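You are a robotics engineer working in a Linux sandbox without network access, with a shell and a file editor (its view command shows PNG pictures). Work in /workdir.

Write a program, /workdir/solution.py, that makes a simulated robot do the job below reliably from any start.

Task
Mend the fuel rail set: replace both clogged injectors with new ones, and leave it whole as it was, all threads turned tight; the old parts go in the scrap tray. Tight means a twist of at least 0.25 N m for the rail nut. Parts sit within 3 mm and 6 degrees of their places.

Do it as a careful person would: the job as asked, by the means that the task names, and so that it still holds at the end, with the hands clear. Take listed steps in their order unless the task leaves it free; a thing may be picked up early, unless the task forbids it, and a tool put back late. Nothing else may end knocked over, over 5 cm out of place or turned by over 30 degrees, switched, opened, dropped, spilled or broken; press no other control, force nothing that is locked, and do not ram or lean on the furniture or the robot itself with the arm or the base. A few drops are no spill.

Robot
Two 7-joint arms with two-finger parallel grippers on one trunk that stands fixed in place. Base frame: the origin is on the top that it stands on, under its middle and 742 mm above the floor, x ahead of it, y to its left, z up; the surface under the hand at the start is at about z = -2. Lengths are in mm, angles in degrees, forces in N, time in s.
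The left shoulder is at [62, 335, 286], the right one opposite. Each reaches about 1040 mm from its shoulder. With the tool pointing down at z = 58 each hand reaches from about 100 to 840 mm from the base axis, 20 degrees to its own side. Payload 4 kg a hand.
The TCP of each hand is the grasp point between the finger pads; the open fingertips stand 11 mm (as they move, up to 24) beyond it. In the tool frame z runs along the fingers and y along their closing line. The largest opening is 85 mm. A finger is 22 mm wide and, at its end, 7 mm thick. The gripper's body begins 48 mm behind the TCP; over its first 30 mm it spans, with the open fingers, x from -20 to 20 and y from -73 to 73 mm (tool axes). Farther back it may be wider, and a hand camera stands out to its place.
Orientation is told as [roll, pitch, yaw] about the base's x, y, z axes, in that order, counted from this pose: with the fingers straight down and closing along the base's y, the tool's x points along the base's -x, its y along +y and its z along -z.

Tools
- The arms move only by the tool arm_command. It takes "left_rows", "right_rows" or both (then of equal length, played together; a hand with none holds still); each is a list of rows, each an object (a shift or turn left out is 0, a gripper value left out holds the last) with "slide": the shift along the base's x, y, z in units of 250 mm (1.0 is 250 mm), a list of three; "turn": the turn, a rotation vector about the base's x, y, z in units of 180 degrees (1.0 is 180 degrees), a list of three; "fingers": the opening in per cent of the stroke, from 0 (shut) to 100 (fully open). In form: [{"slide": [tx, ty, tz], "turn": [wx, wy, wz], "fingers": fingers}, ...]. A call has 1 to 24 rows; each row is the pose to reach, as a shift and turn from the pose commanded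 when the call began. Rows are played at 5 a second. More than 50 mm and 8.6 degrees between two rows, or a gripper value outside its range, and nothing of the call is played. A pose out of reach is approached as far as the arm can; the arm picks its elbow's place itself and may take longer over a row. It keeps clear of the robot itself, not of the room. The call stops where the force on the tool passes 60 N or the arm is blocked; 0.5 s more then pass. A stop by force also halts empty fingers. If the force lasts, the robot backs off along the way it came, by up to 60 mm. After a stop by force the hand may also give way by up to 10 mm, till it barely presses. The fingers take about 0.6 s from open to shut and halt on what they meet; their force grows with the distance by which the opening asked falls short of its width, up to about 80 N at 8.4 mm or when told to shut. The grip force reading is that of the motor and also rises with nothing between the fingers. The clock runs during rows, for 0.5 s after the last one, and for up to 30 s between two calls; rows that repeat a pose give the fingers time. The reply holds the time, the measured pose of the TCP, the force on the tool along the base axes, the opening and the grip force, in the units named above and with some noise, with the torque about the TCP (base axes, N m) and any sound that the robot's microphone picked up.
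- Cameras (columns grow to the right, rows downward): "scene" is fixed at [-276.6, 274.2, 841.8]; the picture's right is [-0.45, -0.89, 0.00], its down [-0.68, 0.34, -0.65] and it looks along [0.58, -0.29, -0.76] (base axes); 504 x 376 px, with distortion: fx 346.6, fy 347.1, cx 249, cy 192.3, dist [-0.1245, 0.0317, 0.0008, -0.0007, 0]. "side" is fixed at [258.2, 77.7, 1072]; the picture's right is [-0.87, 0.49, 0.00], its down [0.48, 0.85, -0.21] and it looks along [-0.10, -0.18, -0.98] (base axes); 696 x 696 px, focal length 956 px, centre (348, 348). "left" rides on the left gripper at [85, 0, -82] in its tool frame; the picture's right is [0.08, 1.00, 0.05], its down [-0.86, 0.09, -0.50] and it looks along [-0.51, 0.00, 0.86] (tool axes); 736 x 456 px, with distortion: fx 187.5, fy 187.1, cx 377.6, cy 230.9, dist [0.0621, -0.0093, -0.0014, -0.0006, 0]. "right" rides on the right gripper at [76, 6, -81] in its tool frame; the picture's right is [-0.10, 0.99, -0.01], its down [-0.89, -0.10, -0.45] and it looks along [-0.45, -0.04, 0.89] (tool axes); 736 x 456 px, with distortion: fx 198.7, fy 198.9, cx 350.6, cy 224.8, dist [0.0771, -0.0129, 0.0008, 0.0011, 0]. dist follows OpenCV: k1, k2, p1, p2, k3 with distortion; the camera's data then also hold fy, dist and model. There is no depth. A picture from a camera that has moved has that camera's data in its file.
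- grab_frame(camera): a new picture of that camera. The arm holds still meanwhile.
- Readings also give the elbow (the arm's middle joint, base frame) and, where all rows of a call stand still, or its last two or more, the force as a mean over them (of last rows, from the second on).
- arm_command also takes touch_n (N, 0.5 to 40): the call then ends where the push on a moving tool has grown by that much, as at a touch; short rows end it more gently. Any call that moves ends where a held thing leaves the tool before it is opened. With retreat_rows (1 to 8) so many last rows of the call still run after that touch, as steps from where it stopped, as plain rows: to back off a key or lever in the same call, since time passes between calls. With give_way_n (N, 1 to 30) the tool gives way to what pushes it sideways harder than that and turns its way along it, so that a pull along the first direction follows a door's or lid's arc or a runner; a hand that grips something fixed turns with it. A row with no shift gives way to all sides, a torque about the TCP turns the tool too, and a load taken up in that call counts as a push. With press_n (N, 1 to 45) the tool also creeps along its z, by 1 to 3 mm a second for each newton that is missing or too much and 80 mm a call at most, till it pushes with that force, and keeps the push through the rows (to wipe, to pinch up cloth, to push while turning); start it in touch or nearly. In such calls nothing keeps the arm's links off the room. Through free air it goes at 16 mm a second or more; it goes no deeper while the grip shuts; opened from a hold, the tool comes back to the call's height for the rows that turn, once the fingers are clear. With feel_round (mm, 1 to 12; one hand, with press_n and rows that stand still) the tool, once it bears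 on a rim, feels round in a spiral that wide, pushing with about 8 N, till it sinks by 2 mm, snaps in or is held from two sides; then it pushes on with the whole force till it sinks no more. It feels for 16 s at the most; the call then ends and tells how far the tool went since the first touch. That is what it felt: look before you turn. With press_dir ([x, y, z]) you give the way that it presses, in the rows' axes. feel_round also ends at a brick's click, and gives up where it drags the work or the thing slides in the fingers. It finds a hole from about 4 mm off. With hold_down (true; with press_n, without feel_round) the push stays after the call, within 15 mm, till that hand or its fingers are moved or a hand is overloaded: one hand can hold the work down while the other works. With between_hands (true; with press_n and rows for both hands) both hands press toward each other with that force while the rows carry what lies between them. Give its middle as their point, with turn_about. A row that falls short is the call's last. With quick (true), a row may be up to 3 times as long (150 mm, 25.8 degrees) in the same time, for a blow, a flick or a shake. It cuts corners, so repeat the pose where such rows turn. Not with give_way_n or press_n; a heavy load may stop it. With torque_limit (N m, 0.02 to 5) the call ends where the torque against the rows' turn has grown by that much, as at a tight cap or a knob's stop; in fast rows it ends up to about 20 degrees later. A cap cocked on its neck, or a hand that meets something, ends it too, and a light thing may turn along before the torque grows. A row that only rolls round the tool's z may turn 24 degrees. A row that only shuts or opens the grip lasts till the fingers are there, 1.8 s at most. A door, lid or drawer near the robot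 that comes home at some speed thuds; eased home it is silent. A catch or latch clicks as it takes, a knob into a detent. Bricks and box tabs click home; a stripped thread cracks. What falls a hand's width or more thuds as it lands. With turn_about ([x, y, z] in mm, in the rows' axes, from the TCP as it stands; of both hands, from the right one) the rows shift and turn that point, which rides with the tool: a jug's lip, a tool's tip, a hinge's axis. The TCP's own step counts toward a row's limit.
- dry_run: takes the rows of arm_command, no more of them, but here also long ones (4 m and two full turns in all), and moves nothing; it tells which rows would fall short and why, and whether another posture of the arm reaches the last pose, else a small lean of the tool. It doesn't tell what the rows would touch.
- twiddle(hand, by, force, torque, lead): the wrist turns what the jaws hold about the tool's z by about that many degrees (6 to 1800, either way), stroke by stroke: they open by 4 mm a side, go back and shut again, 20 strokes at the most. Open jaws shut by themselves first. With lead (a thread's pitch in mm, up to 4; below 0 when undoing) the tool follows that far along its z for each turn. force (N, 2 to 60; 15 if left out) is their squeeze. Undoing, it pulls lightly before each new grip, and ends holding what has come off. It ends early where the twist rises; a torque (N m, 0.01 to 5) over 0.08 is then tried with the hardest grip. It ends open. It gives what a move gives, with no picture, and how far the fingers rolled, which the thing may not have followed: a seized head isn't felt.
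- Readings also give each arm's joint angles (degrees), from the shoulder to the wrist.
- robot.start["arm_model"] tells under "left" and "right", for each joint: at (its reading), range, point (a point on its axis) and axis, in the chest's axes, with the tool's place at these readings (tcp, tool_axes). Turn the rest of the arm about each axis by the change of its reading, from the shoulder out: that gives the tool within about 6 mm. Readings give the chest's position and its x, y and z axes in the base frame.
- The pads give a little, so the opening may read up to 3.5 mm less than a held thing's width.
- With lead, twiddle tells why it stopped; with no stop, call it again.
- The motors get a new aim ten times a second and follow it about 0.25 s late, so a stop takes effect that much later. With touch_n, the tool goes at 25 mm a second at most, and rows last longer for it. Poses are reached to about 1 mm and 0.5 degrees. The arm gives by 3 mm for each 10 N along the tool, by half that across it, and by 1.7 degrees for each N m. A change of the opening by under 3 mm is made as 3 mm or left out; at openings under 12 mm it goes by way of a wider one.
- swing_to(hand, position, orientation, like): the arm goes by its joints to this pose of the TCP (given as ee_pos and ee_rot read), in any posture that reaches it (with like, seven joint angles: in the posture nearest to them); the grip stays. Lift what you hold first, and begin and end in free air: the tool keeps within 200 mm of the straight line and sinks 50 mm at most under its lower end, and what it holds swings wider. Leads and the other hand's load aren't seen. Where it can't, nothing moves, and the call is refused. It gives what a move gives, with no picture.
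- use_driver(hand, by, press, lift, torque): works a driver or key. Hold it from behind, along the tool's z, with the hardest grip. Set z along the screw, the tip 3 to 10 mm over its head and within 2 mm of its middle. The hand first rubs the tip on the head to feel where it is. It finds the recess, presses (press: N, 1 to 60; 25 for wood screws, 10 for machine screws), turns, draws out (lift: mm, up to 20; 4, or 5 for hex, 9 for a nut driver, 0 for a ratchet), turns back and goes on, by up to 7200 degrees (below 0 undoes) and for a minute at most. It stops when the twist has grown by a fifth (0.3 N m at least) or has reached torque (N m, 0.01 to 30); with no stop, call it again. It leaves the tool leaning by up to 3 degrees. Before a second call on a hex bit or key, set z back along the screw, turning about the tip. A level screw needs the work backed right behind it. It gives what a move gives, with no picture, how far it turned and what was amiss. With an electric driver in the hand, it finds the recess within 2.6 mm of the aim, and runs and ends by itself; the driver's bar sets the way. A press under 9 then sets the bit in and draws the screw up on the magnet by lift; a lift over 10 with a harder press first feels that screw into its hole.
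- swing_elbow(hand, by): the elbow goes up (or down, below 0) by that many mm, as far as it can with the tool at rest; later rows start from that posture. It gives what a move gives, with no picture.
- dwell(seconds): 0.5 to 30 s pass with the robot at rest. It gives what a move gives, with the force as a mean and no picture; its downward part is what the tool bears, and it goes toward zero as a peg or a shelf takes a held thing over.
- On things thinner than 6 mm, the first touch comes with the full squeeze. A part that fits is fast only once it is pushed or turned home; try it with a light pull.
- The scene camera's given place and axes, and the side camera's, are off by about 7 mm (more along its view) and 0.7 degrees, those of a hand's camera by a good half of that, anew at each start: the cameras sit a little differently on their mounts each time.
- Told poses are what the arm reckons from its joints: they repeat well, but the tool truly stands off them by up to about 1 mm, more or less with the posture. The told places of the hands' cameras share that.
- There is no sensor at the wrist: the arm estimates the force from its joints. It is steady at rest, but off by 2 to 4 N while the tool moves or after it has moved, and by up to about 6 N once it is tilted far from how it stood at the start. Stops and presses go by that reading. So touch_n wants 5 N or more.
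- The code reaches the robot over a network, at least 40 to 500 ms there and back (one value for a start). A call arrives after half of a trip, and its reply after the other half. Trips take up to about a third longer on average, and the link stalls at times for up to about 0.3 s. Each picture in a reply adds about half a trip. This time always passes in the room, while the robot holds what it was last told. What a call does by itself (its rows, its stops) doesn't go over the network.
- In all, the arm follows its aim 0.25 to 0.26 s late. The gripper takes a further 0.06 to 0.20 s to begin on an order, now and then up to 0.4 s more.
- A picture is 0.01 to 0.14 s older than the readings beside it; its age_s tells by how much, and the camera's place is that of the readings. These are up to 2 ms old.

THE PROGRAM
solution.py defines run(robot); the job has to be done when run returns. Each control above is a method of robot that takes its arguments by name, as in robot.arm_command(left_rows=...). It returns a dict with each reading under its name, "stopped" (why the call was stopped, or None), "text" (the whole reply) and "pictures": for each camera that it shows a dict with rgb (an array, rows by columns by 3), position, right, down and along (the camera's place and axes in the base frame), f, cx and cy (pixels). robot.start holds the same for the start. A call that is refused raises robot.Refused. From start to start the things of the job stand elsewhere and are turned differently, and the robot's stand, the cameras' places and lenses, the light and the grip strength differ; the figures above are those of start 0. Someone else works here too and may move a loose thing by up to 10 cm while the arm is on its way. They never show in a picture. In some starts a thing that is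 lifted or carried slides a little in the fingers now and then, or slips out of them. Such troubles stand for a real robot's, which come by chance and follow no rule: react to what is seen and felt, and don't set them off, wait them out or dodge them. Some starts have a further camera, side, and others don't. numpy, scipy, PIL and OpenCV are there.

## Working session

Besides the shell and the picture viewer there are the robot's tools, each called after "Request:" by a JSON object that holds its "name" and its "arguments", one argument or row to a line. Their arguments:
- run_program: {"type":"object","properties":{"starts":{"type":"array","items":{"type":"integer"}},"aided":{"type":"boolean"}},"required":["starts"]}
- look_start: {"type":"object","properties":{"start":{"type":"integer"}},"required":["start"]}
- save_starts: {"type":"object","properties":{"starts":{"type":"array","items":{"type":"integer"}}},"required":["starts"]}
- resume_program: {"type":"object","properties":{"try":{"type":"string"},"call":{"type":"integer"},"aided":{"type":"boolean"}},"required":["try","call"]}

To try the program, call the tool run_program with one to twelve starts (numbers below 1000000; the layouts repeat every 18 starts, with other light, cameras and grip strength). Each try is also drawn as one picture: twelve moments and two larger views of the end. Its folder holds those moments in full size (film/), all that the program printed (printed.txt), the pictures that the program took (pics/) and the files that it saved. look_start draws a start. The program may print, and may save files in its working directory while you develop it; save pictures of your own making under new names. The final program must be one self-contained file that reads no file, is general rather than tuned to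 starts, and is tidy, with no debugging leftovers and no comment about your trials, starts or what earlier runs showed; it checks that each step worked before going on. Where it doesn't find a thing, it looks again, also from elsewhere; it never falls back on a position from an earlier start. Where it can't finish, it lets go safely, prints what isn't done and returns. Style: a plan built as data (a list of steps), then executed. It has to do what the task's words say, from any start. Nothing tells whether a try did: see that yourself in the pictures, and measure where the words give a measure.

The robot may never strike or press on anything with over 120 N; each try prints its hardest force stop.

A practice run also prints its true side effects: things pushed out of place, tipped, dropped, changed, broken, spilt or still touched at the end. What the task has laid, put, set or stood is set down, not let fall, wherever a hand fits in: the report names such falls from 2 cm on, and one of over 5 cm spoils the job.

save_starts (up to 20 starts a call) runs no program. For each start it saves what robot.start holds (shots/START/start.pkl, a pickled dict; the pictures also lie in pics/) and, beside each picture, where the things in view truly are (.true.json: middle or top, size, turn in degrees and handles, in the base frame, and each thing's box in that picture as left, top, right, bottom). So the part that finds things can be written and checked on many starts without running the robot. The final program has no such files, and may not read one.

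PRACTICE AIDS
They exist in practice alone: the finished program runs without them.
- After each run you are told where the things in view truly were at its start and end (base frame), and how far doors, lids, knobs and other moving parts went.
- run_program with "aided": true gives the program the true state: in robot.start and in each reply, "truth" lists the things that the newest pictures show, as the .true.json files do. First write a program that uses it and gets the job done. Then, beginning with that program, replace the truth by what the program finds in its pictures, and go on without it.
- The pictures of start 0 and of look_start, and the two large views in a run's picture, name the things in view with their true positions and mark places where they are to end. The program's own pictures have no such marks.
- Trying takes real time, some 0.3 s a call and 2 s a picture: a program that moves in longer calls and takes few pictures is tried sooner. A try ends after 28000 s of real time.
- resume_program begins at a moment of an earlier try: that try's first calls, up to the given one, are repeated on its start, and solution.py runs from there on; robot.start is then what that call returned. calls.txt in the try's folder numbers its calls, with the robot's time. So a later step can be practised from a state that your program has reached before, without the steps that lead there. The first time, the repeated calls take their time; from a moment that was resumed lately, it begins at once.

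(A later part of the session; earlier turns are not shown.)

```bash
cd /workdir/dev; cat src/h_worker.py
```

```text
# ---------------------------------------------------------------- looking, taking and putting down

SURVEY = [((280, 130, 380), 75), ((260, 130, 380), -165), ((280, 480, 380), 90)]
WIDER_SURVEY = [((200, 60, 300), 170), ((420, 330, 400), 0), ((150, 560, 300), -10), ((330, 0, 420), 0)]
UNSEEN_SPACE = [box((130, 900), (-450, 450), (-10, 160)), box((380, 900), (-450, 450), (-10, 310))]
CLOSE_LOOKS, FAR_LOOKS = (75, 120, 170, 230), (210, 270, 330)
MEETING_PLACES = np.array([(280, 0, 290), (330, 0, 380), (230, 0, 330), (400, 0, 450),
                           (150, 0, 330), (170, 0, 270), (160, 70, 310), (160, -70, 310)], float)
PLAY = 12.0
DETOUR = 5.0
GIVING_HAND = Solid(gripper_parts(20 + PLAY) + WRIST_PARTS)


def cheapest(options, room_of, least, ample=15.0):
    """The choice with the lowest cost among pairs (cost, choice), where a lack of room adds to the cost."""
    lowest, best = np.inf, None
    for cost, choice in sorted(options, key=lambda option: option[0]):
        if cost >= lowest:
            break
        room = room_of(choice)
        cost += 4 * max(0.0, (ample - room) / (ample - least)) ** 2
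        if room >= least and cost < lowest:
            lowest, best = cost, choice
    if best is None:
        raise NoRoom("there is no pose with room enough")
    return best


def taking_facings(thing, taker, grip):
    """The costs of the facings with which a hand can take a thing out of the other one's grip, and bring it home."""
    return {facing: cost + strain(taker.side, thing.top_grasp(facing, thing.home).tool)
            for facing, cost in thing.facings.items()
            if GIVING_HAND.clearance(thing.top_grasp(facing, grip).tool(hand_points(OPEN / 2)), 12) >= 12}


class Worker:
    """Both hands at the bench."""

    def __init__(self, robot):
        readings = dict(robot.start)
        self.hands = [Hand(robot, name, readings) for name in ("left", "right")]
        self.overviews = {hand: [(robot.start["pictures"][hand.name], self.robot_parts(hand))] for hand in self.hands}
        self.bench, self.tried = None, []
        self.troubles = Trouble, robot.Refused, ValueError

    def other(self, hand):
        return self.hands[hand is self.hands[0]]

    def holder_of(self, thing):
        return next((hand for hand in self.hands if hand.held is thing), None)

    def surroundings(self, *leave_out):
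        held = [hand.held for hand in self.hands]
        return STAND_PARTS + (self.bench.parts([*held, *leave_out]) if self.bench else UNSEEN_SPACE)

    def travel(self, hand, goal, gap=None):
        table = box((-300, 1200), (-1200, 1200), (-99, self.bench.table if self.bench else 0))
        obstacles = Solid(self.surroundings() + self.other(hand).parts() + [table])
        hand.travel(goal, obstacles, gap, self.bench and self.bench.hazard)
        if hand.is_wound_up() and not hand.held:
            hand.travel(hand.rest, obstacles)
            hand.unwind()
            hand.travel(goal, obstacles)

    def send_to_rest(self, hand):
        if not hand.is_at(hand.rest, 10):
            self.travel(hand, hand.rest)

    def go(self, hand, goal, gap=None):
        """Brings a hand to a pose, with the other one out of the way."""
        self.send_to_rest(self.other(hand))
        self.travel(hand, goal, gap)

    def choose(self, options, leave_out=(), least=2.0, ample=15.0):
        """The best of options (cost, hand, tool poses, opening, ...), less its cost. Those tried before cost more."""
        solids = {hand: Solid(self.surroundings(*leave_out) + self.other(hand).parts(self.other(hand).rest))
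                  for hand in self.hands}
        gauge = functools.cache(lambda hand, gap: hand.gauge(solids[hand], gap))

        def cost_of(cost, hand, poses):
            tried = sum(user is hand and norm(pose.at - poses[0].at) < 10 and abs(pose.axes - poses[0].axes).max() < 0.2
                        for user, pose in self.tried)
            return cost + max(strain(hand.side, pose) for pose in poses) + tried

        def room_of(choice):
            hand, poses, gap = choice[:3]
            points = hand_points(round(gap))
            lowest = min((pose(points)[:, 2] + 20 * (points[:, 2] > -20)).min() for pose in poses)
            return min(map(gauge(hand, gap), poses)) if lowest > self.bench.table + 10 else -np.inf

        choice = cheapest([(cost_of(*option[:3]), option[1:]) for option in options], room_of, least, ample)
        self.tried.append((choice[0], choice[1][0]))
        return choice

    def robot_parts(self, hand):
        """What a hand's camera may see of the arms and their loads."""
        return hand.arm_parts() + hand.pose.place(hand.load) + self.other(hand).parts()

    def look(self, hand, thing=None):
        """A view without the robot and, if a thing is looked for, without what could be taken for it."""
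        view = hand.look().without(self.robot_parts(hand) + (self.bench.lookalikes(thing) if thing else STAND_PARTS))
        if thing:
            view.empty = view.without(self.surroundings(thing)).clear
        return view

    def survey(self, spots):
        """Takes overviews from these spots, sets the cameras right, and returns the views of all overviews so far."""
        views = []
        for hand, overviews in self.overviews.items():
            for place, facing in spots:
                self.go(hand, from_above(np.multiply(place, (1, hand.side, 1)), facing * hand.side), OPEN)
                overviews.append((hand.take_picture(), self.robot_parts(hand)))
            hand.calibrate([picture for picture, _ in overviews])
            views += [hand.look(picture).without(parts + STAND_PARTS) for picture, parts in overviews]
        return views

    def look_at(self, place, distances, hands, thing=None, count=2):
        """Views of a place from different sides."""
        views, blockers = [], Solid(self.surroundings(thing))
        poses = [(distance / 100 + norm(tilt) / 25, from_above(place, facing).turned(tilt).backed(distance))
                 for facing in range(0, 360, 30) for distance in distances
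                 for tilt in [ORIGIN] + [25 * turn(Z * way) @ X for way in range(0, 360, 90)]]
        for _ in range(count):
            options = []
            for hand, (cost, pose) in itertools.product(hands, poses):
                eye = pose(hand.mount.at)
                if all(angle_between(eye - place, view.camera.at - place) > 28 for view in views):
                    cost += 3 * (blockers.clearance(np.linspace(place + 12 * Z, eye, 30)) < 2)
                    cost += hand.reach_to(place) / 600 + norm(hand.aim.way_to(pose)[1]) / 500
                    options.append((cost, hand, [pose], hand.gap if hand.held else OPEN))
            hand, (pose,), gap = self.choose(options, least=10, ample=45)
            self.go(hand, pose, gap)
            views.append(self.look(hand, thing))
            hands = [hand]
        return views

    def locate(self, thing):
        """Finds a thing anew, round its last known place or else all over the table, and returns views that show it."""
        table = self.bench.table
        below = np.array([*thing.middle()[:2], table + 12])
        spots = sorted(box((160, 440), (-450, -150, 150, 450), below[2:]), key=lambda spot: norm(spot - below))
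        looks = [(thing.middle(), CLOSE_LOOKS)] * (not thing.lost) + [(spot, FAR_LOOKS) for spot in (below, *spots)]
        for place, distances in looks:
            with contextlib.suppress(NoRoom):
                for _ in range(3):
                    views = self.look_at(place, distances, self.hands, thing)
                    pose, match = thing.find(views, place, distances[0] + 50, table)
                    if match < FAINT_MATCH:
                        break
                    if match > GOOD_MATCH and distances == CLOSE_LOOKS and norm(thing.middle(pose) - place) < 35:
                        thing.seen_at(pose)
                        return views
                    place, distances = thing.middle(pose), CLOSE_LOOKS
        raise Trouble(f"the {thing.name} is nowhere to be seen")

    def close_on(self, hand, thing, grasp):
        """Goes the last way to a grasp and shuts the fingers."""
        hand.settle(grasp.tool.backed(20))
        if hand.feel(grasp.tool.at - hand.aim.at):
            if norm(hand.pose.at - grasp.tool.at) > 4:
                raise Trouble(f"the fingers met something on their way to the {thing.name}")
            hand.settle(hand.pose.backed(1.5))
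        hand.set_gap(0)
        if not -3.5 < hand.gap - grasp.width < 8:
            raise Trouble(f"the fingers did not shut on the {thing.name}")

    def lift(self, hand, thing, grasp, distance=30):
        """Draws a gripped thing straight up."""
        hand.take(thing, grasp)
        if thing.mounted:
            thing.mounted, thing.taker, thing.home = False, hand, thing.home or hand.pose @ hand.grip
        goal = hand.aim.moved(distance * Z)
        hand.shift(distance * Z, 2)
        if not hand.is_at(goal, 5):
            hand.shift((hand.pose.at - hand.aim.at) * Z)
            thing.mounted = norm(hand.leave().pose.at - thing.home.at) < 10
            raise Trouble(f"the {thing.name} does not come up")

    def pick_up(self, thing, cost_of=lambda hand, hold, grip: 0.0):
        """Takes a loose thing by the best grasp, with cost_of added, and returns the hand."""
        views = self.locate(thing)

        def choose(keep=None):
            options = []
            for hand, grasp in itertools.product(self.hands, thing.grasps(self.bench.table)):
                poses = [grasp.tool.backed(distance) for distance in (0, 20, 40)]
                cost = grasp.cost + cost_of(hand, grasp.hold, grasp.tool.inverse() @ thing.pose)
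                is_there = hand is keep and hand.is_at(poses[-1], 10)
                options.append((cost - is_there, hand, poses, grasp.width + PLAY, grasp))
            return self.choose(options, [thing], least=-1, ample=8)

        hand, poses, gap, grasp = choose()
        self.go(hand, poses[-1], gap)
        views.append(self.look(hand, thing))
        pose, match = thing.fit(views, thing.pose)
        if min(match, thing.fit(views[-1:], pose)[1]) < FAINT_MATCH:
            raise Trouble(f"the {thing.name} is no longer where it was")
        thing.seen_at(pose)
        self.tried.pop()
        hand, poses, gap, grasp = choose(hand)
        if not hand.is_at(poses[-1], 10) or abs(hand.gap - gap) > 3:
            self.go(hand, poses[-1], gap)
        self.close_on(hand, thing, grasp)
        self.lift(hand, thing, grasp)
        return hand

    def fetch(self, thing):
        """Gets a thing into a hand that holds it by its top and can bring it home, and returns that hand."""
        def cost_of(hand, hold, grip):
            if hold == "top":
                costs = [strain(hand.side, home @ grip.inverse()) + (thing.taker is self.other(hand))
                         for home in thing.homes()]
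            else:
                costs = taking_facings(thing, self.other(hand), grip).values() if hold == "side" else []
            return min([DETOUR, *costs])

        for _ in range(6):
            hand = self.holder_of(thing) or self.pick_up(thing, cost_of)
            if cost_of(hand, hand.grasp.hold, hand.grip) >= DETOUR:
                self.park(hand, [thing.taker] if thing.taker else self.hands)
            elif hand.grasp.hold == "side":
                return self.hand_over(hand, self.other(hand))
            else:
                return hand
        raise Trouble(f"no hand can bring the {thing.name} to its place")

    def let_go(self, hand):
        """Opens the fingers and draws back."""
        if hand.held:
            hand.leave()
        hand.set_gap(min(hand.gap + PLAY, OPEN))
        hand.move(hand.aim.backed(35), 12)

    def park(self, hand, reachers):
        """Sets the held thing down, best where these hands can reach it and after a short way over bare table."""
        thing, options = hand.held, []
        tool = Pose(ORIGIN, tilted(hand.aim.axes, 180) if hand.grasp.laying is None else hand.grasp.laying)
        tool = tool.moved(-thing.middle(tool @ hand.grip) * (1, 1, 0) - tool(np.vstack(hand.load))[:, 2].min() * Z)
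        next_grasp = min(replace(thing, pose=tool @ hand.grip).grasps(0), key=lambda grasp: grasp.cost)
        tools = [tool, next_grasp.tool] if next_grasp.hold == "awkward" else [tool]
        footprint, room_at = wireframe([tool(np.vstack(hand.load))], 30), self.bench.free_room([thing])
        for place in box(range(120, 640, 25), range(-575, 576, 25), (self.bench.table,)):
            if room_at(place[None]) > 35 and 250 < hand.reach_to(place) < 700:
                way = norm(place - hand.aim.at) * (1 + 2 * np.mean(room_at(np.linspace(hand.aim.at, place)) < 5))
                missed = sum(not 250 < user.reach_to(place) < 660 for user in reachers)
                for yaw in range(0, 360, 15 if thing is self.bench.rail else 45):
                    room = room_at(upright(place, yaw)(footprint)).min()
                    if room > 15:
                        cost = (way + abs(wrap(yaw))) / 400 + max(0, 3 - room / 20) ** 2 + 2 * DETOUR * missed
                        options.append((cost, hand, [upright(place, yaw) @ tool for tool in tools], hand.gap + PLAY))
        tool = self.choose(options, least=10, ample=40)[1][0]
        self.go(hand, tool.moved(22 * Z))
        hand.check_grip()
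        if not hand.feel((self.bench.table - 20 - hand.aim(hand_points(round(hand.gap)))[:, 2].min()) * Z):
            raise Trouble(f"the {thing.name} did not come down on the table")
        self.let_go(hand)

    def lower_home(self, hand, above, slack, offsets, force=TOUCH):
        """Lowers the held thing to within slack of its home's height; where it lands higher, tries beside."""
        thing, options = hand.held, []
        for home in thing.homes():
            tool = hand.tool_for_load(home).moved((above + 10) * Z)
            options.append((abs(joints_for(hand.side, tool)[6]) / 200, hand, [tool], hand.gap + PLAY, home))
        _, (hover,), _, home = self.choose(options, least=-3, ample=3)
        self.go(hand, hover)
        for dx, dy, yaw in offsets:
            if not hand.check_grip():
                raise Trouble(f"the {thing.name} has turned in the fingers")
            tool = hand.tool_for_load(home)
            hand.settle(tool.nudged((dx, dy, 0, 0, 0, yaw)).moved(above * Z))
            hand.feel(-(above + 8) * Z, force)
            if hand.pose.at[2] < tool.at[2] + slack:
                return
            hand.shift((tool.at[2] + above - hand.pose.at[2]) * Z)
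        raise Trouble(f"the {thing.name} does not go into its place")

    def meeting_poses(self, giver, taker):
        """Where one hand holds out its thing, where the other takes it by its top, and with which facing."""
        thing, options, places = giver.held, [], zip(MEETING_PLACES, self.bench.hazard(MEETING_PLACES))
        facings = taking_facings(thing, taker, giver.grip)
        facings = {facing: cost for facing, cost in facings.items() if cost < min(facings.values()) + 1}
        for (place, hazard), toward, rise, roll in itertools.product(places, (70, 90, 110, 130), (15, 35, 55, 75),
                                                                     range(0, 360, 20)):
            axis = turn(Z * toward * taker.side) @ turn(Y * -rise) @ X
            pose = Pose(place, axes_from(axis, Z) @ turn(Z * roll))
            giving = giver.tool_for_load(pose)
            cost = strain(giver.side, giving) + hazard / 2
            if cost < 4:
                for facing, extra in facings.items():
                    taking = thing.top_grasp(facing, pose).tool
                    options.append((cost + extra + strain(taker.side, taking), (giving, taking, facing)))
        room = {hand: hand.gauge(Solid(self.surroundings()), OPEN / 2) for hand in self.hands}
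        return cheapest(options, lambda choice: min(room[giver](choice[0]), room[taker](choice[1])), 25, 50)

    def hand_over(self, giver, taker):
        """Passes a thing that is held by its side to a hand that takes it by its top."""
        thing = giver.held
        giving, taking, facing = self.meeting_poses(giver, taker)
        self.go(giver, giving)
        self.travel(taker, taking.backed(30), thing.top_width + 2 * PLAY)
        views, expected = [self.look_between(hand) for hand in (taker, giver)], giver.pose @ giver.grip
        fits = [thing.fit(views, expected.moved(4 * way)) for way in (ORIGIN, X, -X, Y, -Y, Z, -Z)]
        thing.pose, match = max(fits, key=lambda fit: fit[1])
        if match < FAINT_MATCH - 0.1:
            self.park(giver, self.hands)
            raise Trouble(f"the {thing.name} did not lie in the hand as expected")
        giver.grip, grasp = giver.pose.inverse() @ thing.pose, thing.top_grasp(facing)
        self.close_on(taker, thing, grasp)
        taker.take(thing, grasp)
        self.let_go(giver)
        views = [self.look_between(hand) for hand in (taker, giver)]
        taker.know_grip(thing.fit_in_hand([view.seen_from(taker.pose) for view in views], taker.grip), views[0])
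        return taker

    def look_between(self, hand):
        other = self.other(hand)
        return hand.look().without(other.pose.place(gripper_parts(other.gap)))

    def draw_back(self):
        """Takes the hands away from whatever they were at. An empty one lets go first; a load is to be gripped anew."""
        for hand in sorted(self.hands, key=lambda hand: bool(hand.held)):
            if not hand.is_at(hand.rest, 10):
                if hand.held:
                    hand.grasp.hold, hand.grasp.laying = "awkward", None
                else:
                    hand.set_gap(min(hand.gap + PLAY / 2, OPEN))
                hand.shift(30 * (Z if hand.held else -hand.aim.axes[:, 2]), 6)
```

```bash
cd /workdir/dev; cat src/i_steps.py
```

```text
# ---------------------------------------------------------------- the steps

PITCH, STROKE = 1.25, 260
PUSH_LIMIT, TWIST_LIMIT, PROOF_TWIST = 50.0, 0.6, 0.3
FAR_TRAY = 14.0


def ring_offsets(*radii):
    return [(0, 0, 0)] + [turn(Z * way) @ (radius, 0, 0) for radius in radii for way in (0, 180, 60, 240, 120, 300)]


def find_everything(worker):
    views = worker.survey(SURVEY)
    try:
        worker.bench = Bench(views)
    except Trouble:
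        worker.bench = Bench(worker.survey(WIDER_SURVEY))


def choose_stroke(worker, nut):
    """The hand that can best turn a nut on its stud, the heading in the middle of its stroke, and the stroke's span."""
    options = []
    for hand, (span, middle) in itertools.product(worker.hands, ((STROKE, 0), (170, -45), (170, 0), (170, 45))):
        middle += heading(nut.pose.at - hand.shoulder)
        poses = [nut.top_grasp(middle + angle, upright(nut.pose.at)).tool for angle in np.linspace(-span, span, 14) / 2]
        cost = (STROKE - span) / 40 + hand.reach_to(nut.pose.at) / 300
        options.append((cost, hand, poses, nut.top_width + PLAY, middle, span))
    hand, _, _, middle, span = worker.choose(options, [nut, worker.bench.rail], ample=6)
    return hand, middle, span


def look_at_nut(worker, hand, nut, middle, stroke):
    """Finds a nut on its stud from three sides, ends above it where the stroke begins, and returns the views."""
    worker.go(hand, from_above(nut.pose.at + 55 * Z, middle), OPEN)
    views = [hand.look()]
    for angle in (stroke / 2, -stroke):
        hand.roll(angle)
        hand.move(hand.aim)
        views.append(hand.look())
    pose, match = nut.find(views, nut.middle(), 0, worker.bench.table)
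    if match < GOOD_MATCH - 0.1 or pose.axes[2, 2] < 0.7:
        worker.locate(nut)
        nut.mounted = nut.home is None or norm(nut.pose.at - nut.home.at) < 15
        raise Trouble("the nut is not seen on its stud")
    nut.pose = pose
    return views


def grip_nut(worker, hand, nut, higher=0.0):
    grasp = nut.top_grasp(heading(hand.aim.axes[:, 0]), nut.pose.moved(higher * Z))
    hand.set_gap(grasp.width + PLAY)
    worker.close_on(hand, nut, grasp)


def regrip_nut(hand, angle):
    """Lets go of a nut, rolls the hand and grips it again."""
    width = hand.gap
    hand.set_gap(width + PLAY)
    hand.roll(angle)
    hand.set_gap(0)
    if abs(hand.gap - width) > 3.5:
        raise Trouble("the nut is no longer between the fingers")


def unscrew(worker, number):
    bench, nut = worker.bench, worker.bench.nuts[number]
    hand, middle, span = choose_stroke(worker, nut)
    views = look_at_nut(worker, hand, nut, middle, span)
    bench.fit_to_ear(views, number)
    grip_nut(worker, hand, nut)
    grip = nut.top_grasp(0, upright(ORIGIN)).tool.inverse()
    for _ in range(0, 12 * 360, span):
        before = hand.pose @ grip
        if hand.roll(span, span / 360 * PITCH):
            raise Trouble("the nut does not turn")
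        nut.pose = hand.pose @ grip
        if nut.pose.at[2] > bench.studs[number][2] + 4 and not hand.is_held_down():
            break
        regrip_nut(hand, -span)
    else:
        raise Trouble("the nut does not come off")
    hand.feel(-8 * Z)
    nut.pose = hand.pose @ grip
    nut.home = nut.pose.moved((before.at - nut.pose.at) * (0.5, 0.5, 0))
    worker.lift(hand, nut, Grasp(hand.pose, hand.gap), 25)


def put_aside(worker, thing):
    worker.park(worker.fetch(thing), [thing.taker])


def take_off_nut(worker, number):
    nut = worker.bench.nuts[number]
    if nut.mounted:
        unscrew(worker, number)
    put_aside(worker, nut)


def reach_for(worker, thing, cost_of):
    """Brings a hand above a thing on the set, and returns it with its grasp. An arm pulls best close in."""
    costs = {hand: cost_of(hand) + max(0, hand.reach_to(thing.pose.at) - 430) / 12 for hand in worker.hands}
    options = [(costs[hand] + grasp.cost, hand, [grasp.tool], grasp.width + PLAY, grasp)
               for hand in worker.hands for grasp in thing.grasps(worker.bench.table)]
    hand, _, gap, grasp = worker.choose(options, [thing])
    worker.go(hand, grasp.tool.backed(45), gap)
    return hand, grasp


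def take_off_rail(worker):
    bench, rail = worker.bench, worker.bench.rail
    if rail.mounted:
        bench.fit_to_studs()
        hand, grasp = reach_for(worker, rail, lambda hand: hand.reach_to(bench.tray.at) / 1000)
        worker.close_on(hand, rail, grasp)
        worker.lift(hand, rail, grasp)
    put_aside(worker, rail)


def choose_tray_place(worker, hand, injector, grip):
    """A tool pose that lays an injector in the tray, and its cost; the flatter, the better."""
    tray, gap, options = worker.bench.tray, (hand.gap if hand.held else injector.top_width) + PLAY, []
    for tilt, way, roll in itertools.product((62, 52, 40, 27, 15), range(0, 360, 30), range(0, 360, 45)):
        ahead, across = (turn(Z * way) @ tray.axes).T[:2]
        tool = from_above(ORIGIN, heading(ahead) + roll).turned(across * -tilt)
        middle, lowest = injector.middle(tool @ grip), np.vstack(injector.parts(tool @ grip))[:, 2].min()
        cost = (middle[2] - lowest) / 6 + tilt / 100 + 0.5 * abs(tool.axes[2, 1])
        for aside in (-24, 24, 0):
            placed = tool.moved(tray.at + aside * across - middle * (1, 1, 0) + (5 - lowest) * Z)
            poses = [placed, placed.moved(40 * Z), placed.backed(35)]
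            options.append((cost + (aside == 0), hand, poses, gap, cost))
    _, (tool, *_), _, cost = worker.choose(options, least=4, ample=12)
    return tool, cost + strain(hand.side, tool)


def tray_cost(worker, hand, injector, grip):
    try:
        cost = choose_tray_place(worker, hand, injector, grip)[1]
    except NoRoom:
        return FAR_TRAY
    worker.tried.pop()
    return min(cost, FAR_TRAY)


def pull_injector(worker, injector):
    grip = injector.top_grasp(0, upright(ORIGIN)).tool.inverse()
    costs = {hand: tray_cost(worker, hand, injector, grip) + FAR_TRAY * (hand is injector.taker)
             for hand in worker.hands}
    hand, grasp = reach_for(worker, injector, costs.get)
    if Injector(injector.pose, injector.scale).overlap([hand.look()]) > 0.3:
        raise Trouble("the injector that was taken for clogged looks good")
    worker.close_on(hand, injector, grasp)
    worker.lift(hand, injector, grasp)


def look_at_tray(worker, hand):
    """Finds the tray anew, and returns the view that shows it."""
    bench = worker.bench
    for distances in ((150, 190), FAR_LOOKS[1:]):
        views = worker.look_at(bench.tray.at, distances, [hand], count=1)
        found = find_tray(views, bench.table)
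        if found and abs(found[1] - bench.tray_size).max() < 10:
            bench.tray = found[0]
            return views
    raise Trouble("the scrap tray is not in view")


def scrap_injector(worker, number):
    bench = worker.bench
    injector = bench.seated[bench.clogged_seats[number]]
    if injector.mounted:
        pull_injector(worker, injector)
    try:
        hand = (worker.holder_of(injector)
                or worker.pick_up(injector, lambda hand, *_: hand.reach_to(bench.tray.at) / 200))
    except NoRoom:
        if bench.is_in_tray(injector):
            print("A clogged injector has fallen into the tray, where no hand fits round it.")
            return
        raise
    if tray_cost(worker, hand, injector, hand.grip) >= FAR_TRAY:
        worker.park(hand, worker.hands)
        hand = worker.pick_up(injector, lambda other, *_: FAR_TRAY * (other is hand))
    look_at_tray(worker, hand)
    tool = choose_tray_place(worker, hand, injector, hand.grip)[0]
    worker.go(hand, tool.moved(60 * Z))
    hand.move(tool.moved(20 * Z))
    if hand.feel(-22 * Z) and not hand.is_at(tool, 12):
        raise Trouble("the injector did not come down in the tray")
    worker.let_go(hand)
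    others = [part for other in bench.seated if other is not injector for part in other.parts()]
    views = [view.without(others) for view in look_at_tray(worker, hand)]
    pose, match = injector.find(views, injector.middle(), 50, bench.table)
    if match > FAINT_MATCH:
        injector.pose = pose
    if not bench.is_in_tray(injector):
        injector.lost = True
        raise Trouble("the injector does not lie in the tray")


def snap_in(worker, hand):
    """Presses the held injector home in its seat and lets go of it."""
    hand.snapped = False
    worker.lower_home(hand, 19, 6, ring_offsets(2.2, 4.2), 15)
    hand.press(PUSH_LIMIT)
    if not hand.snapped:
        raise Trouble("the injector does not snap into its seat")
    injector = hand.leave()
    injector.pose, injector.mounted = injector.home, True
    worker.let_go(hand)


def look_at_seat(worker, injector):
    """Finds a seated injector's pose from straight above, where its connector stands out."""
    middle, options = injector.middle(), []
    for hand, facing, height in itertools.product(worker.hands, range(0, 360, 20), (120, 150, 190)):
        tool = from_above(ORIGIN, facing)
        tool = tool.moved(middle + height * Z - tool(hand.mount.at))
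        shift, vector = hand.aim.way_to(tool)
        options.append((height / 60 + norm(shift) / 300 + norm(vector) / 300, hand, [tool], OPEN))
    hand, (tool,), _ = worker.choose(options, least=10, ample=25)
    worker.go(hand, tool, OPEN)
    views = [hand.look()]
    turned = [injector.home.turned(Z * yaw) for yaw in range(0, 360, 10)]
    pose = max(turned, key=lambda pose: injector.overlap(views, pose))
    x = align(views, lambda x: injector.outlines(pose.nudged((x[0], x[1], 0, 0, 0, x[2])))[:1], (3, 3, 15))[0]
    if injector.overlap(views, pose.nudged((x[0], x[1], 0, 0, 0, x[2]))) < 0.5:
        raise Trouble("the new injector is not seen in its seat")
    injector.pose = pose.turned(Z * x[2])


def fit_new_injector(worker, number):
    """Puts a new injector in, and again as long as its connector does not point like the others."""
    bench = worker.bench
    injector = bench.spares[number]
    injector.home = bench.seated[bench.clogged_seats[number]].home
    for slack in (3.0, 3.5, 4.0, 5.0):
        if not injector.mounted:
            snap_in(worker, worker.fetch(injector))
        look_at_seat(worker, injector)
        if abs(injector.pose.way_to(injector.home)[1][2]) < slack:
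            return
        hand, grasp = reach_for(worker, injector, lambda hand: norm(hand.aim.at - injector.pose.at) / 300)
        worker.close_on(hand, injector, grasp)
        worker.lift(hand, injector, grasp, 18)
    raise Trouble("the injector's connector does not point the right way")


def put_back_rail(worker):
    rail = worker.bench.rail
    if not rail.mounted:
        hand = worker.fetch(rail)
        worker.lower_home(hand, 22, 6, ring_offsets(1.6) + [(0, 0, 0.6), (0, 0, -0.6)] + ring_offsets(3.2), 15)
        hand.snapped = False
        hand.press(20)
        if not hand.is_at(hand.tool_for_load(rail.home), 4.5):
            raise Trouble("the rail is not down on its posts")
        rail.mounted = True
        worker.let_go(hand)


def start_nut(worker, nut):
    """Sets a nut on its stud and turns it until the thread holds it."""
    hand = worker.fetch(nut)
    worker.lower_home(hand, 10, 2, ring_offsets(1.6, 3.0))
    nut.mounted = True
    hand.leave()
    hand.roll(-120, -PITCH / 3, torque_limit=TWIST_LIMIT)
    worker.let_go(hand)


def turn_down(worker, hand, nut, span, height):
    """Turns a nut down from this height, to the twist limit or past the turns it needs. Tells whether it is tight."""
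    grip_nut(worker, hand, nut, 3)
    grip, lowest = hand.pose.inverse() @ nut.pose, hand.aim.at[2] - max(height, 0)
    for _ in range(0, int(max(height + 0.5, 2) / PITCH * 360), span):
        if hand.roll(-span, max(-span / 360 * PITCH, lowest - hand.aim.at[2]), torque_limit=TWIST_LIMIT):
            break
        regrip_nut(hand, span)
    nut.pose = hand.pose @ grip
    hand.set_gap(hand.gap + PLAY / 2)
    tight = any(hand.meets_twist(PROOF_TWIST) for _ in range(3))
    worker.let_go(hand)
    return tight


def screw_on_nut(worker, number):
    """Turns a nut down in rounds, until a round with the hardest grip no longer sinks it."""
    nut, seat, last = worker.bench.nuts[number], worker.bench.studs[number][2], np.inf
    if not nut.mounted:
        start_nut(worker, nut)
    hand, middle, span = choose_stroke(worker, nut)
    look_at_nut(worker, hand, nut, middle, -span)
    while nut.pose.at[2] < last - 0.9:
        last = nut.pose.at[2]
        tight = turn_down(worker, hand, nut, span, last - seat)
        look_at_nut(worker, hand, nut, middle, -span)
    if nut.pose.at[2] > seat + 3.5:
        unscrew(worker, number)
        raise Trouble("the nut does not go down on the rail")
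    if not tight:
        print(f"A rail nut is down, but the pads slip on it below {PROOF_TWIST} N m; it may not be tight.")


def clear_hands(worker):
    """Sets down whatever is still held and brings both hands to rest."""
    for hand in sorted(worker.hands, key=lambda hand: bool(hand.held)):
        if hand.held:
            worker.park(hand, [hand])
        worker.send_to_rest(hand)


PLAN = [("find the set, the tray and the new injectors", find_everything),
        ("take off the first rail nut", take_off_nut, 0),
        ("take off the second rail nut", take_off_nut, 1),
        ("take off the rail", take_off_rail),
        ("scrap the first clogged injector", scrap_injector, 0),
        ("scrap the second clogged injector", scrap_injector, 1),
        ("fit the first new injector", fit_new_injector, 0),
        ("fit the second new injector", fit_new_injector, 1),
        ("put the rail back", put_back_rail),
        ("screw the first rail nut on tight", screw_on_nut, 0),
        ("screw the second rail nut on tight", screw_on_nut, 1),
        ("bring the hands clear", clear_hands)]
ATTEMPTS = 8


def carry_out(worker, title, step, *arguments):
    """Tries a step until it has worked, and tells whether it has. Each step takes up from the state that it finds."""
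    worker.tried.clear()
    for _ in range(ATTEMPTS):
        try:
            step(worker, *arguments)
            return True
        except worker.troubles as trouble:
            print(f"Trouble in the step '{title}': {trouble}.")
            with contextlib.suppress(*worker.troubles):
                worker.draw_back()
    return False


def run(robot):
    worker = Worker(robot)
    for number, step in enumerate(PLAN):
        if not carry_out(worker, *step):
            carry_out(worker, *PLAN[-1])
            print("Not done: " + "; ".join(title for title, *_ in PLAN[number:-1] or [step]) + ".")
            return
    print("The fuel rail set is mended.")
```

```bash
cd /workdir/dev; cat src/d_parts.py src/f_things.py
```

```text
# ---------------------------------------------------------------- the parts' shapes

# The manifold's frame: on the table between the studs, x along the row, y toward the plenum.
SEATS, STUDS = (-108, -36, 36, 108), (-158, 158)
SEAT_HEIGHT, RAIL_HEIGHT, NUT_HEIGHT, STUD_TOP = 45.4, 100.0, 131.0, 143.0
MANIFOLD = ([box((-176, 176), (-25, 25), (0, 42)), rod((-130, 103, 38), (125, 103, 38), 27),
             box((124, 130), (75, 131), (0, 68))]
            + [rod((x, 0, 43), (x, 0, 58), 14) for x in SEATS]
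            + [rod((x, 26, 24), (x, 84, 40), 15) for x in SEATS]
            + [part + (x, 0, 0) for x in STUDS for part in (
                box((-20, 20), (-50, 50), (0, 4)), box((-6, 6), (-45, 45), (4, 8)),
                rod((0, 0, 43), (0, 0, 126), 10), rod((0, 0, 126), (0, 0, STUD_TOP), 3))])

# The rail, from the middle of its cups' rims.
RAIL_TUBE = np.vstack([box((-129, 129), (-11, 11), (13, 29)), box((-129, 129), (-9, 9), (31,))])
RAIL_EARS = [part for x in STUDS for part in (box((0.81 * x, x), (-7.8, 7.8), (26, 31)),
                                              lathe((26, 11), (31, 11)) + (x, 0, 0))]
RAIL_CUPS = [lathe((0, 10.3), (13, 10.3)) + (x, 0, 0) for x in SEATS]
RAIL_VALVE = [lathe((31, 6.5), (35.5, 6.5), sides=6), lathe((35.5, 4.7), (45.5, 4.7))]
RAIL = [RAIL_TUBE, *RAIL_EARS, *RAIL_CUPS, *RAIL_VALVE]

# A nut, from the boss on its underside. Its faces are told by their rims and holes,
# and by rings that lie in the hole, on the face, inside the rim and outside it.
NUT = lathe((0, 8.7), (3.5, 12.5), (15, 12.5))
NUT_EDGES = {1: [("any", lathe((15, 11.8))), ("dark", lathe((15, 4.1)))],
             -1: [("any", lathe((3.5, 12))), ("dark", lathe((0, 4.1)))]}
NUT_RINGS = {1: lathe((15, 2.5), (15, 8), (15, 10), (15, 14), sides=16),
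             -1: lathe((0, 2.5), (0, 6.7), (3.5, 10.5), (3.5, 14.5), sides=16)}

# Points on a nut's side as seen from its x, and points just beside it.
NUT_ARC = np.array([turn(Z * way) @ (12.5, 0, 0) for way in (-59, -31, -10, 10, 31, 59)])
NUT_SIDE = [np.vstack([NUT_ARC + 5.5 * Z, NUT_ARC + 9.5 * Z, NUT_ARC + 13.5 * Z, NUT_ARC[1:-1] / 2 + 1.5 * Z]),
            np.vstack([NUT_ARC + 17.5 * Z, NUT_ARC[::5] + 1.5 * Z, NUT_ARC[1:-1] / 2 - 2.5 * Z,
                       box((0,), (-15, 15), (5.5, 9.5, 13.5))])]

# An injector, from the tip of its nozzle, with the connector toward -y.
CONNECTOR = Pose(46.0 * Z, turn(X * 23.5))
INJECTOR_BODY = [lathe((23, 9.9), (50.8, 9.9), (54, 7.5)), CONNECTOR(box((-6.9, 6.9), (-19, -6), (-4.4, 4.4)))]
INJECTOR_ENDS = [lathe((0.5, 5), (3, 6.5), (13.5, 6.5)), lathe((13.5, 8.9), (23, 8.9)),
                 lathe((54, 6.4), (61, 6.4), (64, 4.3))]
INJECTOR_RINGS = [lathe((7.8, 6.8)), lathe((59.5, 6.7))]
INJECTOR_SOCKET = [CONNECTOR(box((-5.5, 5.5), (-19.4, -18.4), (-4, 4)))]
INJECTOR = INJECTOR_BODY + INJECTOR_ENDS

# The spares holder, from the table under its middle.
HOLDER = [box((-24, 24), (-59, 59), (0, 4))] + [lathe((4, 14), (21, 14)) + (0, y, 0) for y in (-32, 32)]

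TRAY_HEIGHT = 36.0

# The leaflet's stand, from the middle of its front edge; x runs from -1 to 1 over its width.
LEAFLET = np.vstack([box((-1, 1), (-8, 215), (0,)), box((-1, 1), (150, 215), (297,))])
LEAFLET_LEAN, LEAFLET_WIDTH = 28.0, 430.0
# ---------------------------------------------------------------- the loose things

WORK_AREA = (-80, 760), (-680, 680)
FAINT_MATCH, GOOD_MATCH = 0.3, 0.55
FIXED = 1e-3


@dataclass(eq=False)
class Grasp:
    """A way to take a thing. `laying` are the tool's axes for setting it down again, unless it then points down.

    Held by its "top" a thing can be mounted, by its "side" handed over; if the hold is "awkward", only set down.
    """
    tool: Pose
    width: float
    hold: str = "top"
    cost: float = 0.0
    laying: np.ndarray = None


def above_table(tool, width, table):
    """A tool pose, drawn back as far as the opened fingertips need to clear the table."""
    lowest = tool(box((-11, 11), (-width / 2 - 13, width / 2 + 13), (fingertip(width),)))[:, 2].min()
    return tool.backed(max(0, table + 1.5 - lowest) / max(-tool.axes[2, 2], 0.1))


@dataclass(eq=False)
class Thing:
    """A loose part with its pose as last seen or left. `home` is where `taker` took it off the set."""
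    pose: Pose
    scale: float
    mounted: bool = True
    lost: bool = False
    home: Pose = None
    taker: Hand = None

    slides, sure_outlines = (FIXED, 3, FIXED, FIXED), 2

    def parts(self, pose=None):
        return (pose or self.pose).place(self.shape, self.scale)

    def middle(self, pose=None):
        return (pose or self.pose)(self.middle_height * self.scale * Z)

    def centred(self, middle, axes):
        """The pose with these axes in which its middle is at a point."""
        return Pose(middle, axes).backed(self.middle_height * self.scale)

    def nudged(self, pose, change):
        """A pose shifted and turned about the thing's middle, in its own axes."""
        pose = Pose(self.middle(pose), pose.axes).nudged(change)
        return self.centred(pose.at, pose.axes)

    def top_grasp(self, facing, pose=None, lean=0):
        """The grasp along the thing's own z, or leaning off it, with the camera toward this heading in its frame."""
        width = self.top_width * self.scale
        tips = from_above((self.tip_height * self.scale + abs(lean) / 12) * Z, facing).nudged((0, 0, 0, 0, lean, 0))
        tool = (pose or self.pose) @ tips.backed(fingertip(width))
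        return Grasp(tool, width, cost=abs(lean) / 6, laying=tool.axes if lean else None)

    def grasps(self, table):
        if self.pose.axes[2, 2] > 0.7:
            return [self.top_grasp(facing) for facing in self.facings]
        return self.lying_grasps(table)

    def homes(self):
        """The poses in which it may go back on the set."""
        return [self.home]

    def find(self, views, near, reach, table):
        """The pose round a place in which it matches the views best, and how well, from 0 to 1."""
        fits = [fit for fit in self.fits(views, near, reach, table) if -8 < self.middle(fit[0])[2] - table < 175]
        return max(fits, key=lambda fit: fit[1], default=(self.pose, 0.0))

    def seen_at(self, pose):
        """Takes a sighting, unless it only confirms where a hand has left the thing, which is known more exactly."""
        if self.lost or norm(np.vstack(self.parts(pose)) - np.vstack(self.parts())).max() > self.sight_error:
            self.pose, self.lost = pose, False

    def fit_in_hand(self, views, grip):
        """Refines the thing's pose in a hand from views that are given in the tool frame."""
        pivot = upright((fingertip(self.top_width) - 4) * Z)
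        spreads, count, offsets = (*self.slides, 0.3, FIXED), self.sure_outlines, (0,)
        if len(views) > 1:
            spreads, count, offsets = (2, 2, 5, self.slides[3], 0.3, 3), None, (0, -4, 4)

        def slid(x):
            return pivot.nudged((x[0], 0, x[1], x[5], x[2], 0)) @ pivot.inverse() @ grip @ upright(ORIGIN, x[3])

        fits = []
        for aside, sunk, tilt in itertools.product(offsets, (0, 3.5, 7), offsets):
            start = (aside, sunk, 0, 0, 0, 2 * tilt)
            x, shares = align(views, lambda x: self.outlines(slid(x + start).moved(x[4] * Y))[:count], spreads)
            fits.append((shares.mean() - norm(start) / 200, x + start))
        return slid(max(fits, key=lambda fit: fit[0])[1])


def nut_outlines(pose, scale, face=1):
    return [(tint, [pose(edge * scale)], []) for tint, edge in NUT_EDGES[face]]


def dark_spots(view):
    """The pixels in the middle of small dark spots, the darkest first."""
    light = np.log(view.tint("light") + 10)
    depth = np.max([cv2.GaussianBlur(light, (0, 0), 2 * size) - cv2.GaussianBlur(light, (0, 0), size)
                    for size in (1, 1.8, 3.2, 5)], axis=0)
    peaks = (depth == cv2.dilate(depth, np.ones((9, 9)))) & (depth > 0.08) & (view.clear > 0)
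    return np.argwhere(peaks)[np.argsort(-depth[peaks]), ::-1]


def knurling(views, places):
    """For each place, how many times more speckled all views are there than on the empty table round it."""
    ratios, (disc, ring) = [], lathe(*((0, radius) for radius in (3, 6, 9, 18, 21, 24)), sides=12).reshape(2, 3, 12, 3)
    for view in views:
        speckle = np.sqrt(cv2.cornerMinEigenVal(np.log(view.tint("light") + 10), 3).clip(0))
        inner = sample(speckle * view.clear, view.project(places[:, None, None] + disc)).mean(1)
        outer = sample(np.where(view.empty, speckle, 1), view.project(places[:, None, None] + ring)).max(1)
        ratio = np.percentile(inner, 25, axis=1) / (np.percentile(outer, 30, axis=1) + 0.004)
        ratios.append(ratio * sample(view.empty, view.project(places)))
    return np.min(ratios, axis=0)


class Nut(Thing):
    name, shape, facings = "nut", [NUT], dict.fromkeys(range(0, 360, 20), 0)
    middle_height, tip_height, top_width, sight_error = 7.5, 2.5, 24.6, 3.5

    def homes(self):
        return [upright(self.home.at, yaw) for yaw in self.facings]

    def outlines(self, pose):
        return nut_outlines(pose, self.scale)

    def likeness(self, views, middles, axes):
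        """For each place, how much the views show a nut there: a dark hole in an even face with a sharp rim."""
        total = np.zeros(len(middles))
        for view, (side, rings) in itertools.product(views, NUT_RINGS.items()):
            facing = unit(view.camera.at - middles) @ axes[:, 2] * side > 0.25
            pixels = view.project(middles[facing, None] + self.centred(ORIGIN, axes)(rings * self.scale))
            hole, face, inner, outer = np.split(np.log(sample(view.tint("light"), pixels) + 10), 4, axis=1)
            rim = np.minimum(abs(inner - outer), 0.5).mean(1)
            depth = np.minimum(np.median(face, axis=1) - hole.mean(1), 0.6)
            total[facing] += (rim + depth - 2 * face.std(1)).clip(0) * (sample(view.clear, pixels) > 0.99).all(1)
        return total

    def lying_flat(self, views, middle):
        """Its pose round this middle. With its boss up, the rim lies lower than the hole, and the face is uneven."""
        def hole(x):
            return [("dark", [top + x + lathe((0, 4.1)) * self.scale], [])]

        def rim(x):
            return [("any", [top + lathe((-1.75 - x[0], 11.9)) * self.scale], [])]

        half = self.middle_height * self.scale * Z
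        top = middle + half
        top = top + align(views, hole, (2, 2, 2), (4, 3, 2))[0]
        step = 1.75 + align(views, rim, (4,), (2.5, 2.5, 2.5))[0][0]
        fan = np.multiply.outer(np.linspace(6.5, 10, 8) * self.scale, [turn(Z * way) @ X for way in range(-50, 51, 10)])
        lights = [sample(view.tint("light"), view.project(upright(top, heading(view.camera.at - top))(fan)))
                  for view in views]
        unevenness = np.ptp(np.log(np.add(lights, 10)), axis=1).mean(1).min()
        return self.centred(top - half, DOWN if step + 15 * unevenness > 3.2 else np.eye(3))

    def fit_on_edge(self, views, middle):
        """Its pose round this middle in which its bright side stands out most, and how well that matches."""
        def placed(middle, yaw, up=Z):
            return self.centred(middle, axes_from(turn(Z * yaw) @ X, up))

        middles, yaws = middle + box(range(-10, 11), range(-10, 11), (-2, 0, 2)), range(0, 360, 6)
        contrasts = np.zeros((len(yaws), len(middles)))
        for view in views:
            light = np.log(view.tint("light") + 10)
            light += 0.3 * cv2.morphologyEx(light, cv2.MORPH_GRADIENT, np.ones((3, 3)))
            for row, yaw in zip(contrasts, yaws):
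                on, off = (sample(light, view.project(middles[:, None] + points))
                           for points in placed(ORIGIN, yaw, view.camera.at - middle).place(NUT_SIDE, self.scale))
                row += (on.mean(1) - off.mean(1) - 0.6 * (on.std(1) + off.std(1))) / len(views)
        way, place = np.unravel_index(contrasts.argmax(), contrasts.shape)
        speckle = knurling(views, middles[place] + box((-4, 0, 4), (-4, 0, 4), (0,))).max()
        return placed(middles[place], yaws[way]), min(speckle / 5, 0.54 + contrasts.max() / 4)

    def fit(self, views, pose):
        if abs(pose.axes[2, 2]) < 0.5:
            return self.fit_on_edge(views, self.middle(pose))
        face = 1 if pose.axes[2, 2] > 0 else -1
        x, shares = align(views, lambda x: nut_outlines(pose.moved(x), self.scale, face), (2, 2, 2), (4, 3, 2.5, 2.5))
        return pose.moved(x), shares.mean()

    def proven_fit(self, views, pose):
        """A fit as lying flat that counts as far as each view shows a nut's face there."""
        pose, match = self.fit(views, pose if self.mounted else self.lying_flat(views, self.middle(pose)))
        likeness = [self.likeness([view], self.middle(pose)[None], pose.axes) for view in views]
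        return pose, match * np.clip(2 * np.array(likeness), 0, 1).mean()

    def fits(self, views, near, reach, table):
        """Fits close by, wherever a hole may be seen, and on its edge at the most speckled spot."""
        holes, half = [dark_spots(view)[:150] for view in views], self.middle_height * self.scale
        flat = np.vstack([view.hit(spots, table + height) - half * Z for view, spots in zip(views, holes) if len(spots)
                          for height in np.arange(9, 170, 2.5)] + [near])
        flat, guesses = flat[norm((flat - near)[:, :2]) <= reach], []
        close_by = near + box(np.arange(-9, 10), np.arange(-9, 10), np.arange(-10, 11, 2))
        for middles, axes in ((close_by, np.eye(3)), (flat, np.eye(3)), (flat, DOWN)):
            likeness = self.likeness(views, middles, axes)
            for _ in range(2):
                middle = middles[likeness.argmax()]
                guesses += [self.centred(middle, axes)] * bool(likeness.max() > 0.2)
                likeness[norm(middles - middle) < 20] = 0
        spots = Chart.around((*near[:2], table + 12), reach + 1, 4).points.reshape(-1, 3)
        on_edge = self.fit_on_edge(views, spots[knurling(views, spots).argmax()])
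        return [self.proven_fit(views, pose) for pose in guesses] + [on_edge]

    def grasps(self, table):
        """One that is not upright is rolled that way as it is set down; from a cramped place it is only taken out."""
        axis, width = self.pose.axes[:, 2], self.top_width * self.scale
        face = round(axis[2] * 0.75)
        grasps, roll = (super().grasps(table), 0) if face > 0 else ([], 72 if face else 48)
        ways = range(0, 360, 20) if face else [heading(axis)]
        leans = -24, -12, 0, 12, 24, 32, 40
        for way, (facing, least, most), lean in itertools.product(ways, ((0, -40, 32), (180, -32, 40)), leans):
            ahead, across = turn(Z * way).T[:2]
            tool = from_above(self.middle() - ahead * lean / 6, way + facing).turned(across * lean)
            tool = above_table(tool.backed(fingertip(width) - 6), width, table)
            if roll and least + roll <= lean <= most:
                rolled = tool.turned(across * -roll)
                grasps.append(Grasp(tool, width, "awkward", max(lean, roll - lean) / 30, rolled.axes))
            grasps += [Grasp(tool @ upright((aside, 0, -3)), width, "awkward", 8 + abs(aside) / 7, tool.axes)
                       for aside in (-7, 0, 7)]
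        return grasps


def rail_outlines(pose, scale, covers=()):
    valve = pose.place(RAIL_VALVE, scale)
    return [("blue", pose.place([RAIL_TUBE, *RAIL_EARS, *RAIL_CUPS], scale), [*valve, *covers]), ("any", valve, [])]


def blue_streak(views, height, shortest):
    """The middle and direction of the long blue patch at this height, and its length; None without one."""
    chart = Chart(*WORK_AREA, height, 2.5)
    blue = cv2.dilate(np.uint8(chart.votes(views, lambda view: view.mask("blue")) > 0.55), np.ones((7, 7)))
    for pose, (length, width) in map(rectangle, chart.patches(blue, 16 * shortest)):
        if length > shortest and width < max(70, length / 4.5):
            return pose, length
    return None


class Rail(Thing):
    name, shape, facings = "rail", RAIL, {0: 0, 180: 0}
    middle_height, tip_height, top_width, sight_error = 22.0, 8.0, 22.0, 5.0

    def outlines(self, pose):
        return rail_outlines(pose, self.scale)

    def overlap(self, views, pose):
        return overlap(views, *self.outlines(pose)[0])

    def fit(self, views, pose):
        """Where it comes out nearly level, on its cups or on its side, it is fitted as level."""
        def refined(pose, turns, *reaches):
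            x, shares = align(views, lambda x: self.outlines(self.nudged(pose, x)), (8, 5, 5, *turns), *reaches)
            return self.nudged(pose, x), shares

        pose, shares = refined(pose, (10, 3, 3), (12, 8, 6, 4, 3, 2.5))
        upward = np.round(pose.axes[2] * 0.6)
        if upward.any() and abs(pose.axes[2, 0]) < 0.04 and angle_between(pose.axes[2], upward) < 12:
            level = self.centred(self.middle(pose), turn(np.degrees(np.cross(pose.axes @ upward, Z))) @ pose.axes)
            pose, shares = refined(level, FIXED + 2 * abs(upward))
        return pose, 0.6 * self.overlap(views, pose) + shares @ (0.3, 0.1)

    def fits(self, views, near, reach, table):
        """Fits from where it was, and from the ends of the blue streak in each view and in all of them together."""
        way, sightings = self.pose.axes[:, 0], []
        for view, streak in ((view, blue_streak([view], near[2], 140)) for view in views):
            if streak:
                pose, length = streak
                way = pose.axes[:, 0] * np.copysign(1, pose.axes[:, 0] @ way)
                sightings.append([(view, pose.at + end * way * length / 2) for end in (-1, 1)])
        guesses = []
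        for group in [[ends] for ends in sightings] + [sightings] * (len(sightings) > 1):
            first, last = map(crossing, zip(*group))
            along, spare = unit(last - first), norm(last - first) / 2 - 178 * self.scale
            axes = axes_from(along, Z)[:, (2, 0, 1)]
            guesses += [self.centred((first + last) / 2 + shift * along, axes @ turn(X * roll))
                        for roll in range(0, 360, 90) for shift in (-spare, 0, spare)]
        guesses.sort(key=lambda pose: -self.overlap(views, pose))
        likeliest = max((self.fit(views, pose) for pose in [self.pose] + guesses[:3]), key=lambda fit: fit[1])
        rolled = [self.nudged(likeliest[0], (0, 0, 0, roll, 0, 0)) for roll in (90, 180, 270)]
        return [likeliest] + [self.fit(views, pose) for pose in rolled]

    def lying_grasps(self, table):
        """Across the tube, between two cups or over one, so that its middle stays free for the other hand."""
        down = self.pose.axes[:, 1] * np.copysign(1, -self.pose.axes[2, 1])
        grasps = []
        for (x, low, cost), end, facing in itertools.product(((36, 0, 0), (72, 13, 0.5)), (-1, 1), (-1, 1)):
            width = (31 - low) * self.scale
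            spot = self.pose(np.array([end * x, 0, (31 + low) / 2]) * self.scale)
            tool = Pose(spot, axes_from(down, self.pose.axes[:, 0] * facing))
            grasps.append(Grasp(above_table(tool.backed(fingertip(width) - 8), width, table), width, "side", cost))
        return grasps


@dataclass(eq=False)
class Injector(Thing):
    tint: str = "green"

    name, shape, facings = "injector", INJECTOR, {facing: (wrap(facing + 90) / 60) ** 2 for facing in range(0, 360, 15)}
    middle_height, tip_height, top_width, sight_error = 39.0, 55.0, 12.8, 0.0
    slides, sure_outlines = (FIXED, 3, 5, 10), 1

    def outlines(self, pose):
        body, ends = pose.place(INJECTOR_BODY, self.scale), pose.place(INJECTOR_ENDS, self.scale)
        return [(self.tint, body, ends + pose.place(INJECTOR_SOCKET, self.scale)), ("any", ends, body),
                ("line", pose.place(INJECTOR_RINGS, self.scale), body + ends)]

    def overlap(self, views, pose=None):
        return overlap(views, *self.outlines(pose or self.pose)[0])

    def fit(self, views, pose):
        x, shares = align(views, lambda x: self.outlines(self.nudged(pose, x)), (4, 4, 4, 5, 5, 20))
        pose = self.nudged(pose, x)
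        return pose, 0.6 * self.overlap(views, pose) + shares @ (0.2, 0.1, 0.1)

    def best_fits(self, views, guesses, count):
        """Fits from so many of the likeliest guesses that differ clearly."""
        different = []
        for guess in sorted(guesses, key=lambda pose: -self.overlap(views, pose)):
            if len(different) < count and all(norm(guess.way_to(other)[1]) > 35 for other in different):
                different.append(guess)
        return [self.fit(views, guess) for guess in different]

    def rolled_fits(self, views, pose):
        return self.best_fits(views, [pose @ upright(ORIGIN, roll) for roll in range(0, 360, 15)], 2)

    def fits(self, views, near, reach, table):
        """Fits at the nearest patch of its colour, whichever way it lies or stands there."""
        chart, sightings = Chart.around(near, reach + 30, 1.5), []
        for view in views:
            patches = chart.patches(chart.votes([view], lambda view: view.mask(self.tint)) > 0.5, 150, 2500)
            middles = [patch.mean(0) for patch in patches if norm(patch.mean(0) - near) < reach]
            sightings += [(view, middle) for middle in sorted(middles, key=lambda middle: norm(middle - near))[:1]]
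        if not sightings:
            return []
        middle, rests = crossing(sightings), [turn(Y * 90) @ turn(Z * roll) for roll in (10, 170, 270)] + [np.eye(3)]
        turned = [turn(Z * yaw) @ rest for yaw in range(0, 360, 15) for rest in rests]
        fits = self.best_fits(views, [self.centred(middle + 2 * axes[:, 1], axes) for axes in turned], 4)
        likeliest = max(fits, key=lambda fit: fit[1])[0]
        return fits + [fit for end_for_end in (0, 180)
                       for fit in self.rolled_fits(views, self.nudged(likeliest, (0, 0, 0, 0, end_for_end, 0)))]

    def grasps(self, table):
        """A seated one may also be taken at a lean, which lets an arm get at it from close by."""
        leans = (-9, 9) if self.mounted else ()
        return super().grasps(table) + [self.top_grasp(facing, lean=lean) for facing in self.facings for lean in leans]

    def lying_grasps(self, table):
        """Across the nozzle end or, where that is cramped, elsewhere."""
        axis = self.pose.axes[:, 2]
        across, grasps = unit(np.cross(axis, Z)), []
        down, levelling = np.cross(axis, across), tilted(self.pose.axes, 90) @ self.pose.axes.T
        for (hold, height, width, closing, cost), pitch, lean, facing in itertools.product(
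                [("side", 12, 17.8, across, 0), ("side", 17.5, 19.8, across, 0.7),
                 ("awkward", 62, 12.8, across, 0.5), ("awkward", 32, 63.5, axis, 0.5)],
                (0, -13, 13, -26, 26, -39, 39), (0, -9, 9), (-1, 1)):
            along = np.cross(closing, down)
            axes = turn(along * lean) @ turn(closing * pitch) @ axes_from(down, along * facing)
            spot, width = self.pose((height + 0.12 * pitch * (closing is across)) * self.scale * Z), width * self.scale
            tool = above_table(Pose(spot, axes).backed(fingertip(width) - 8), width, table)
            grasps.append(Grasp(tool, width, hold, cost + (pitch / 30) ** 2 + (lean / 8) ** 2, levelling @ axes))
        return grasps
```

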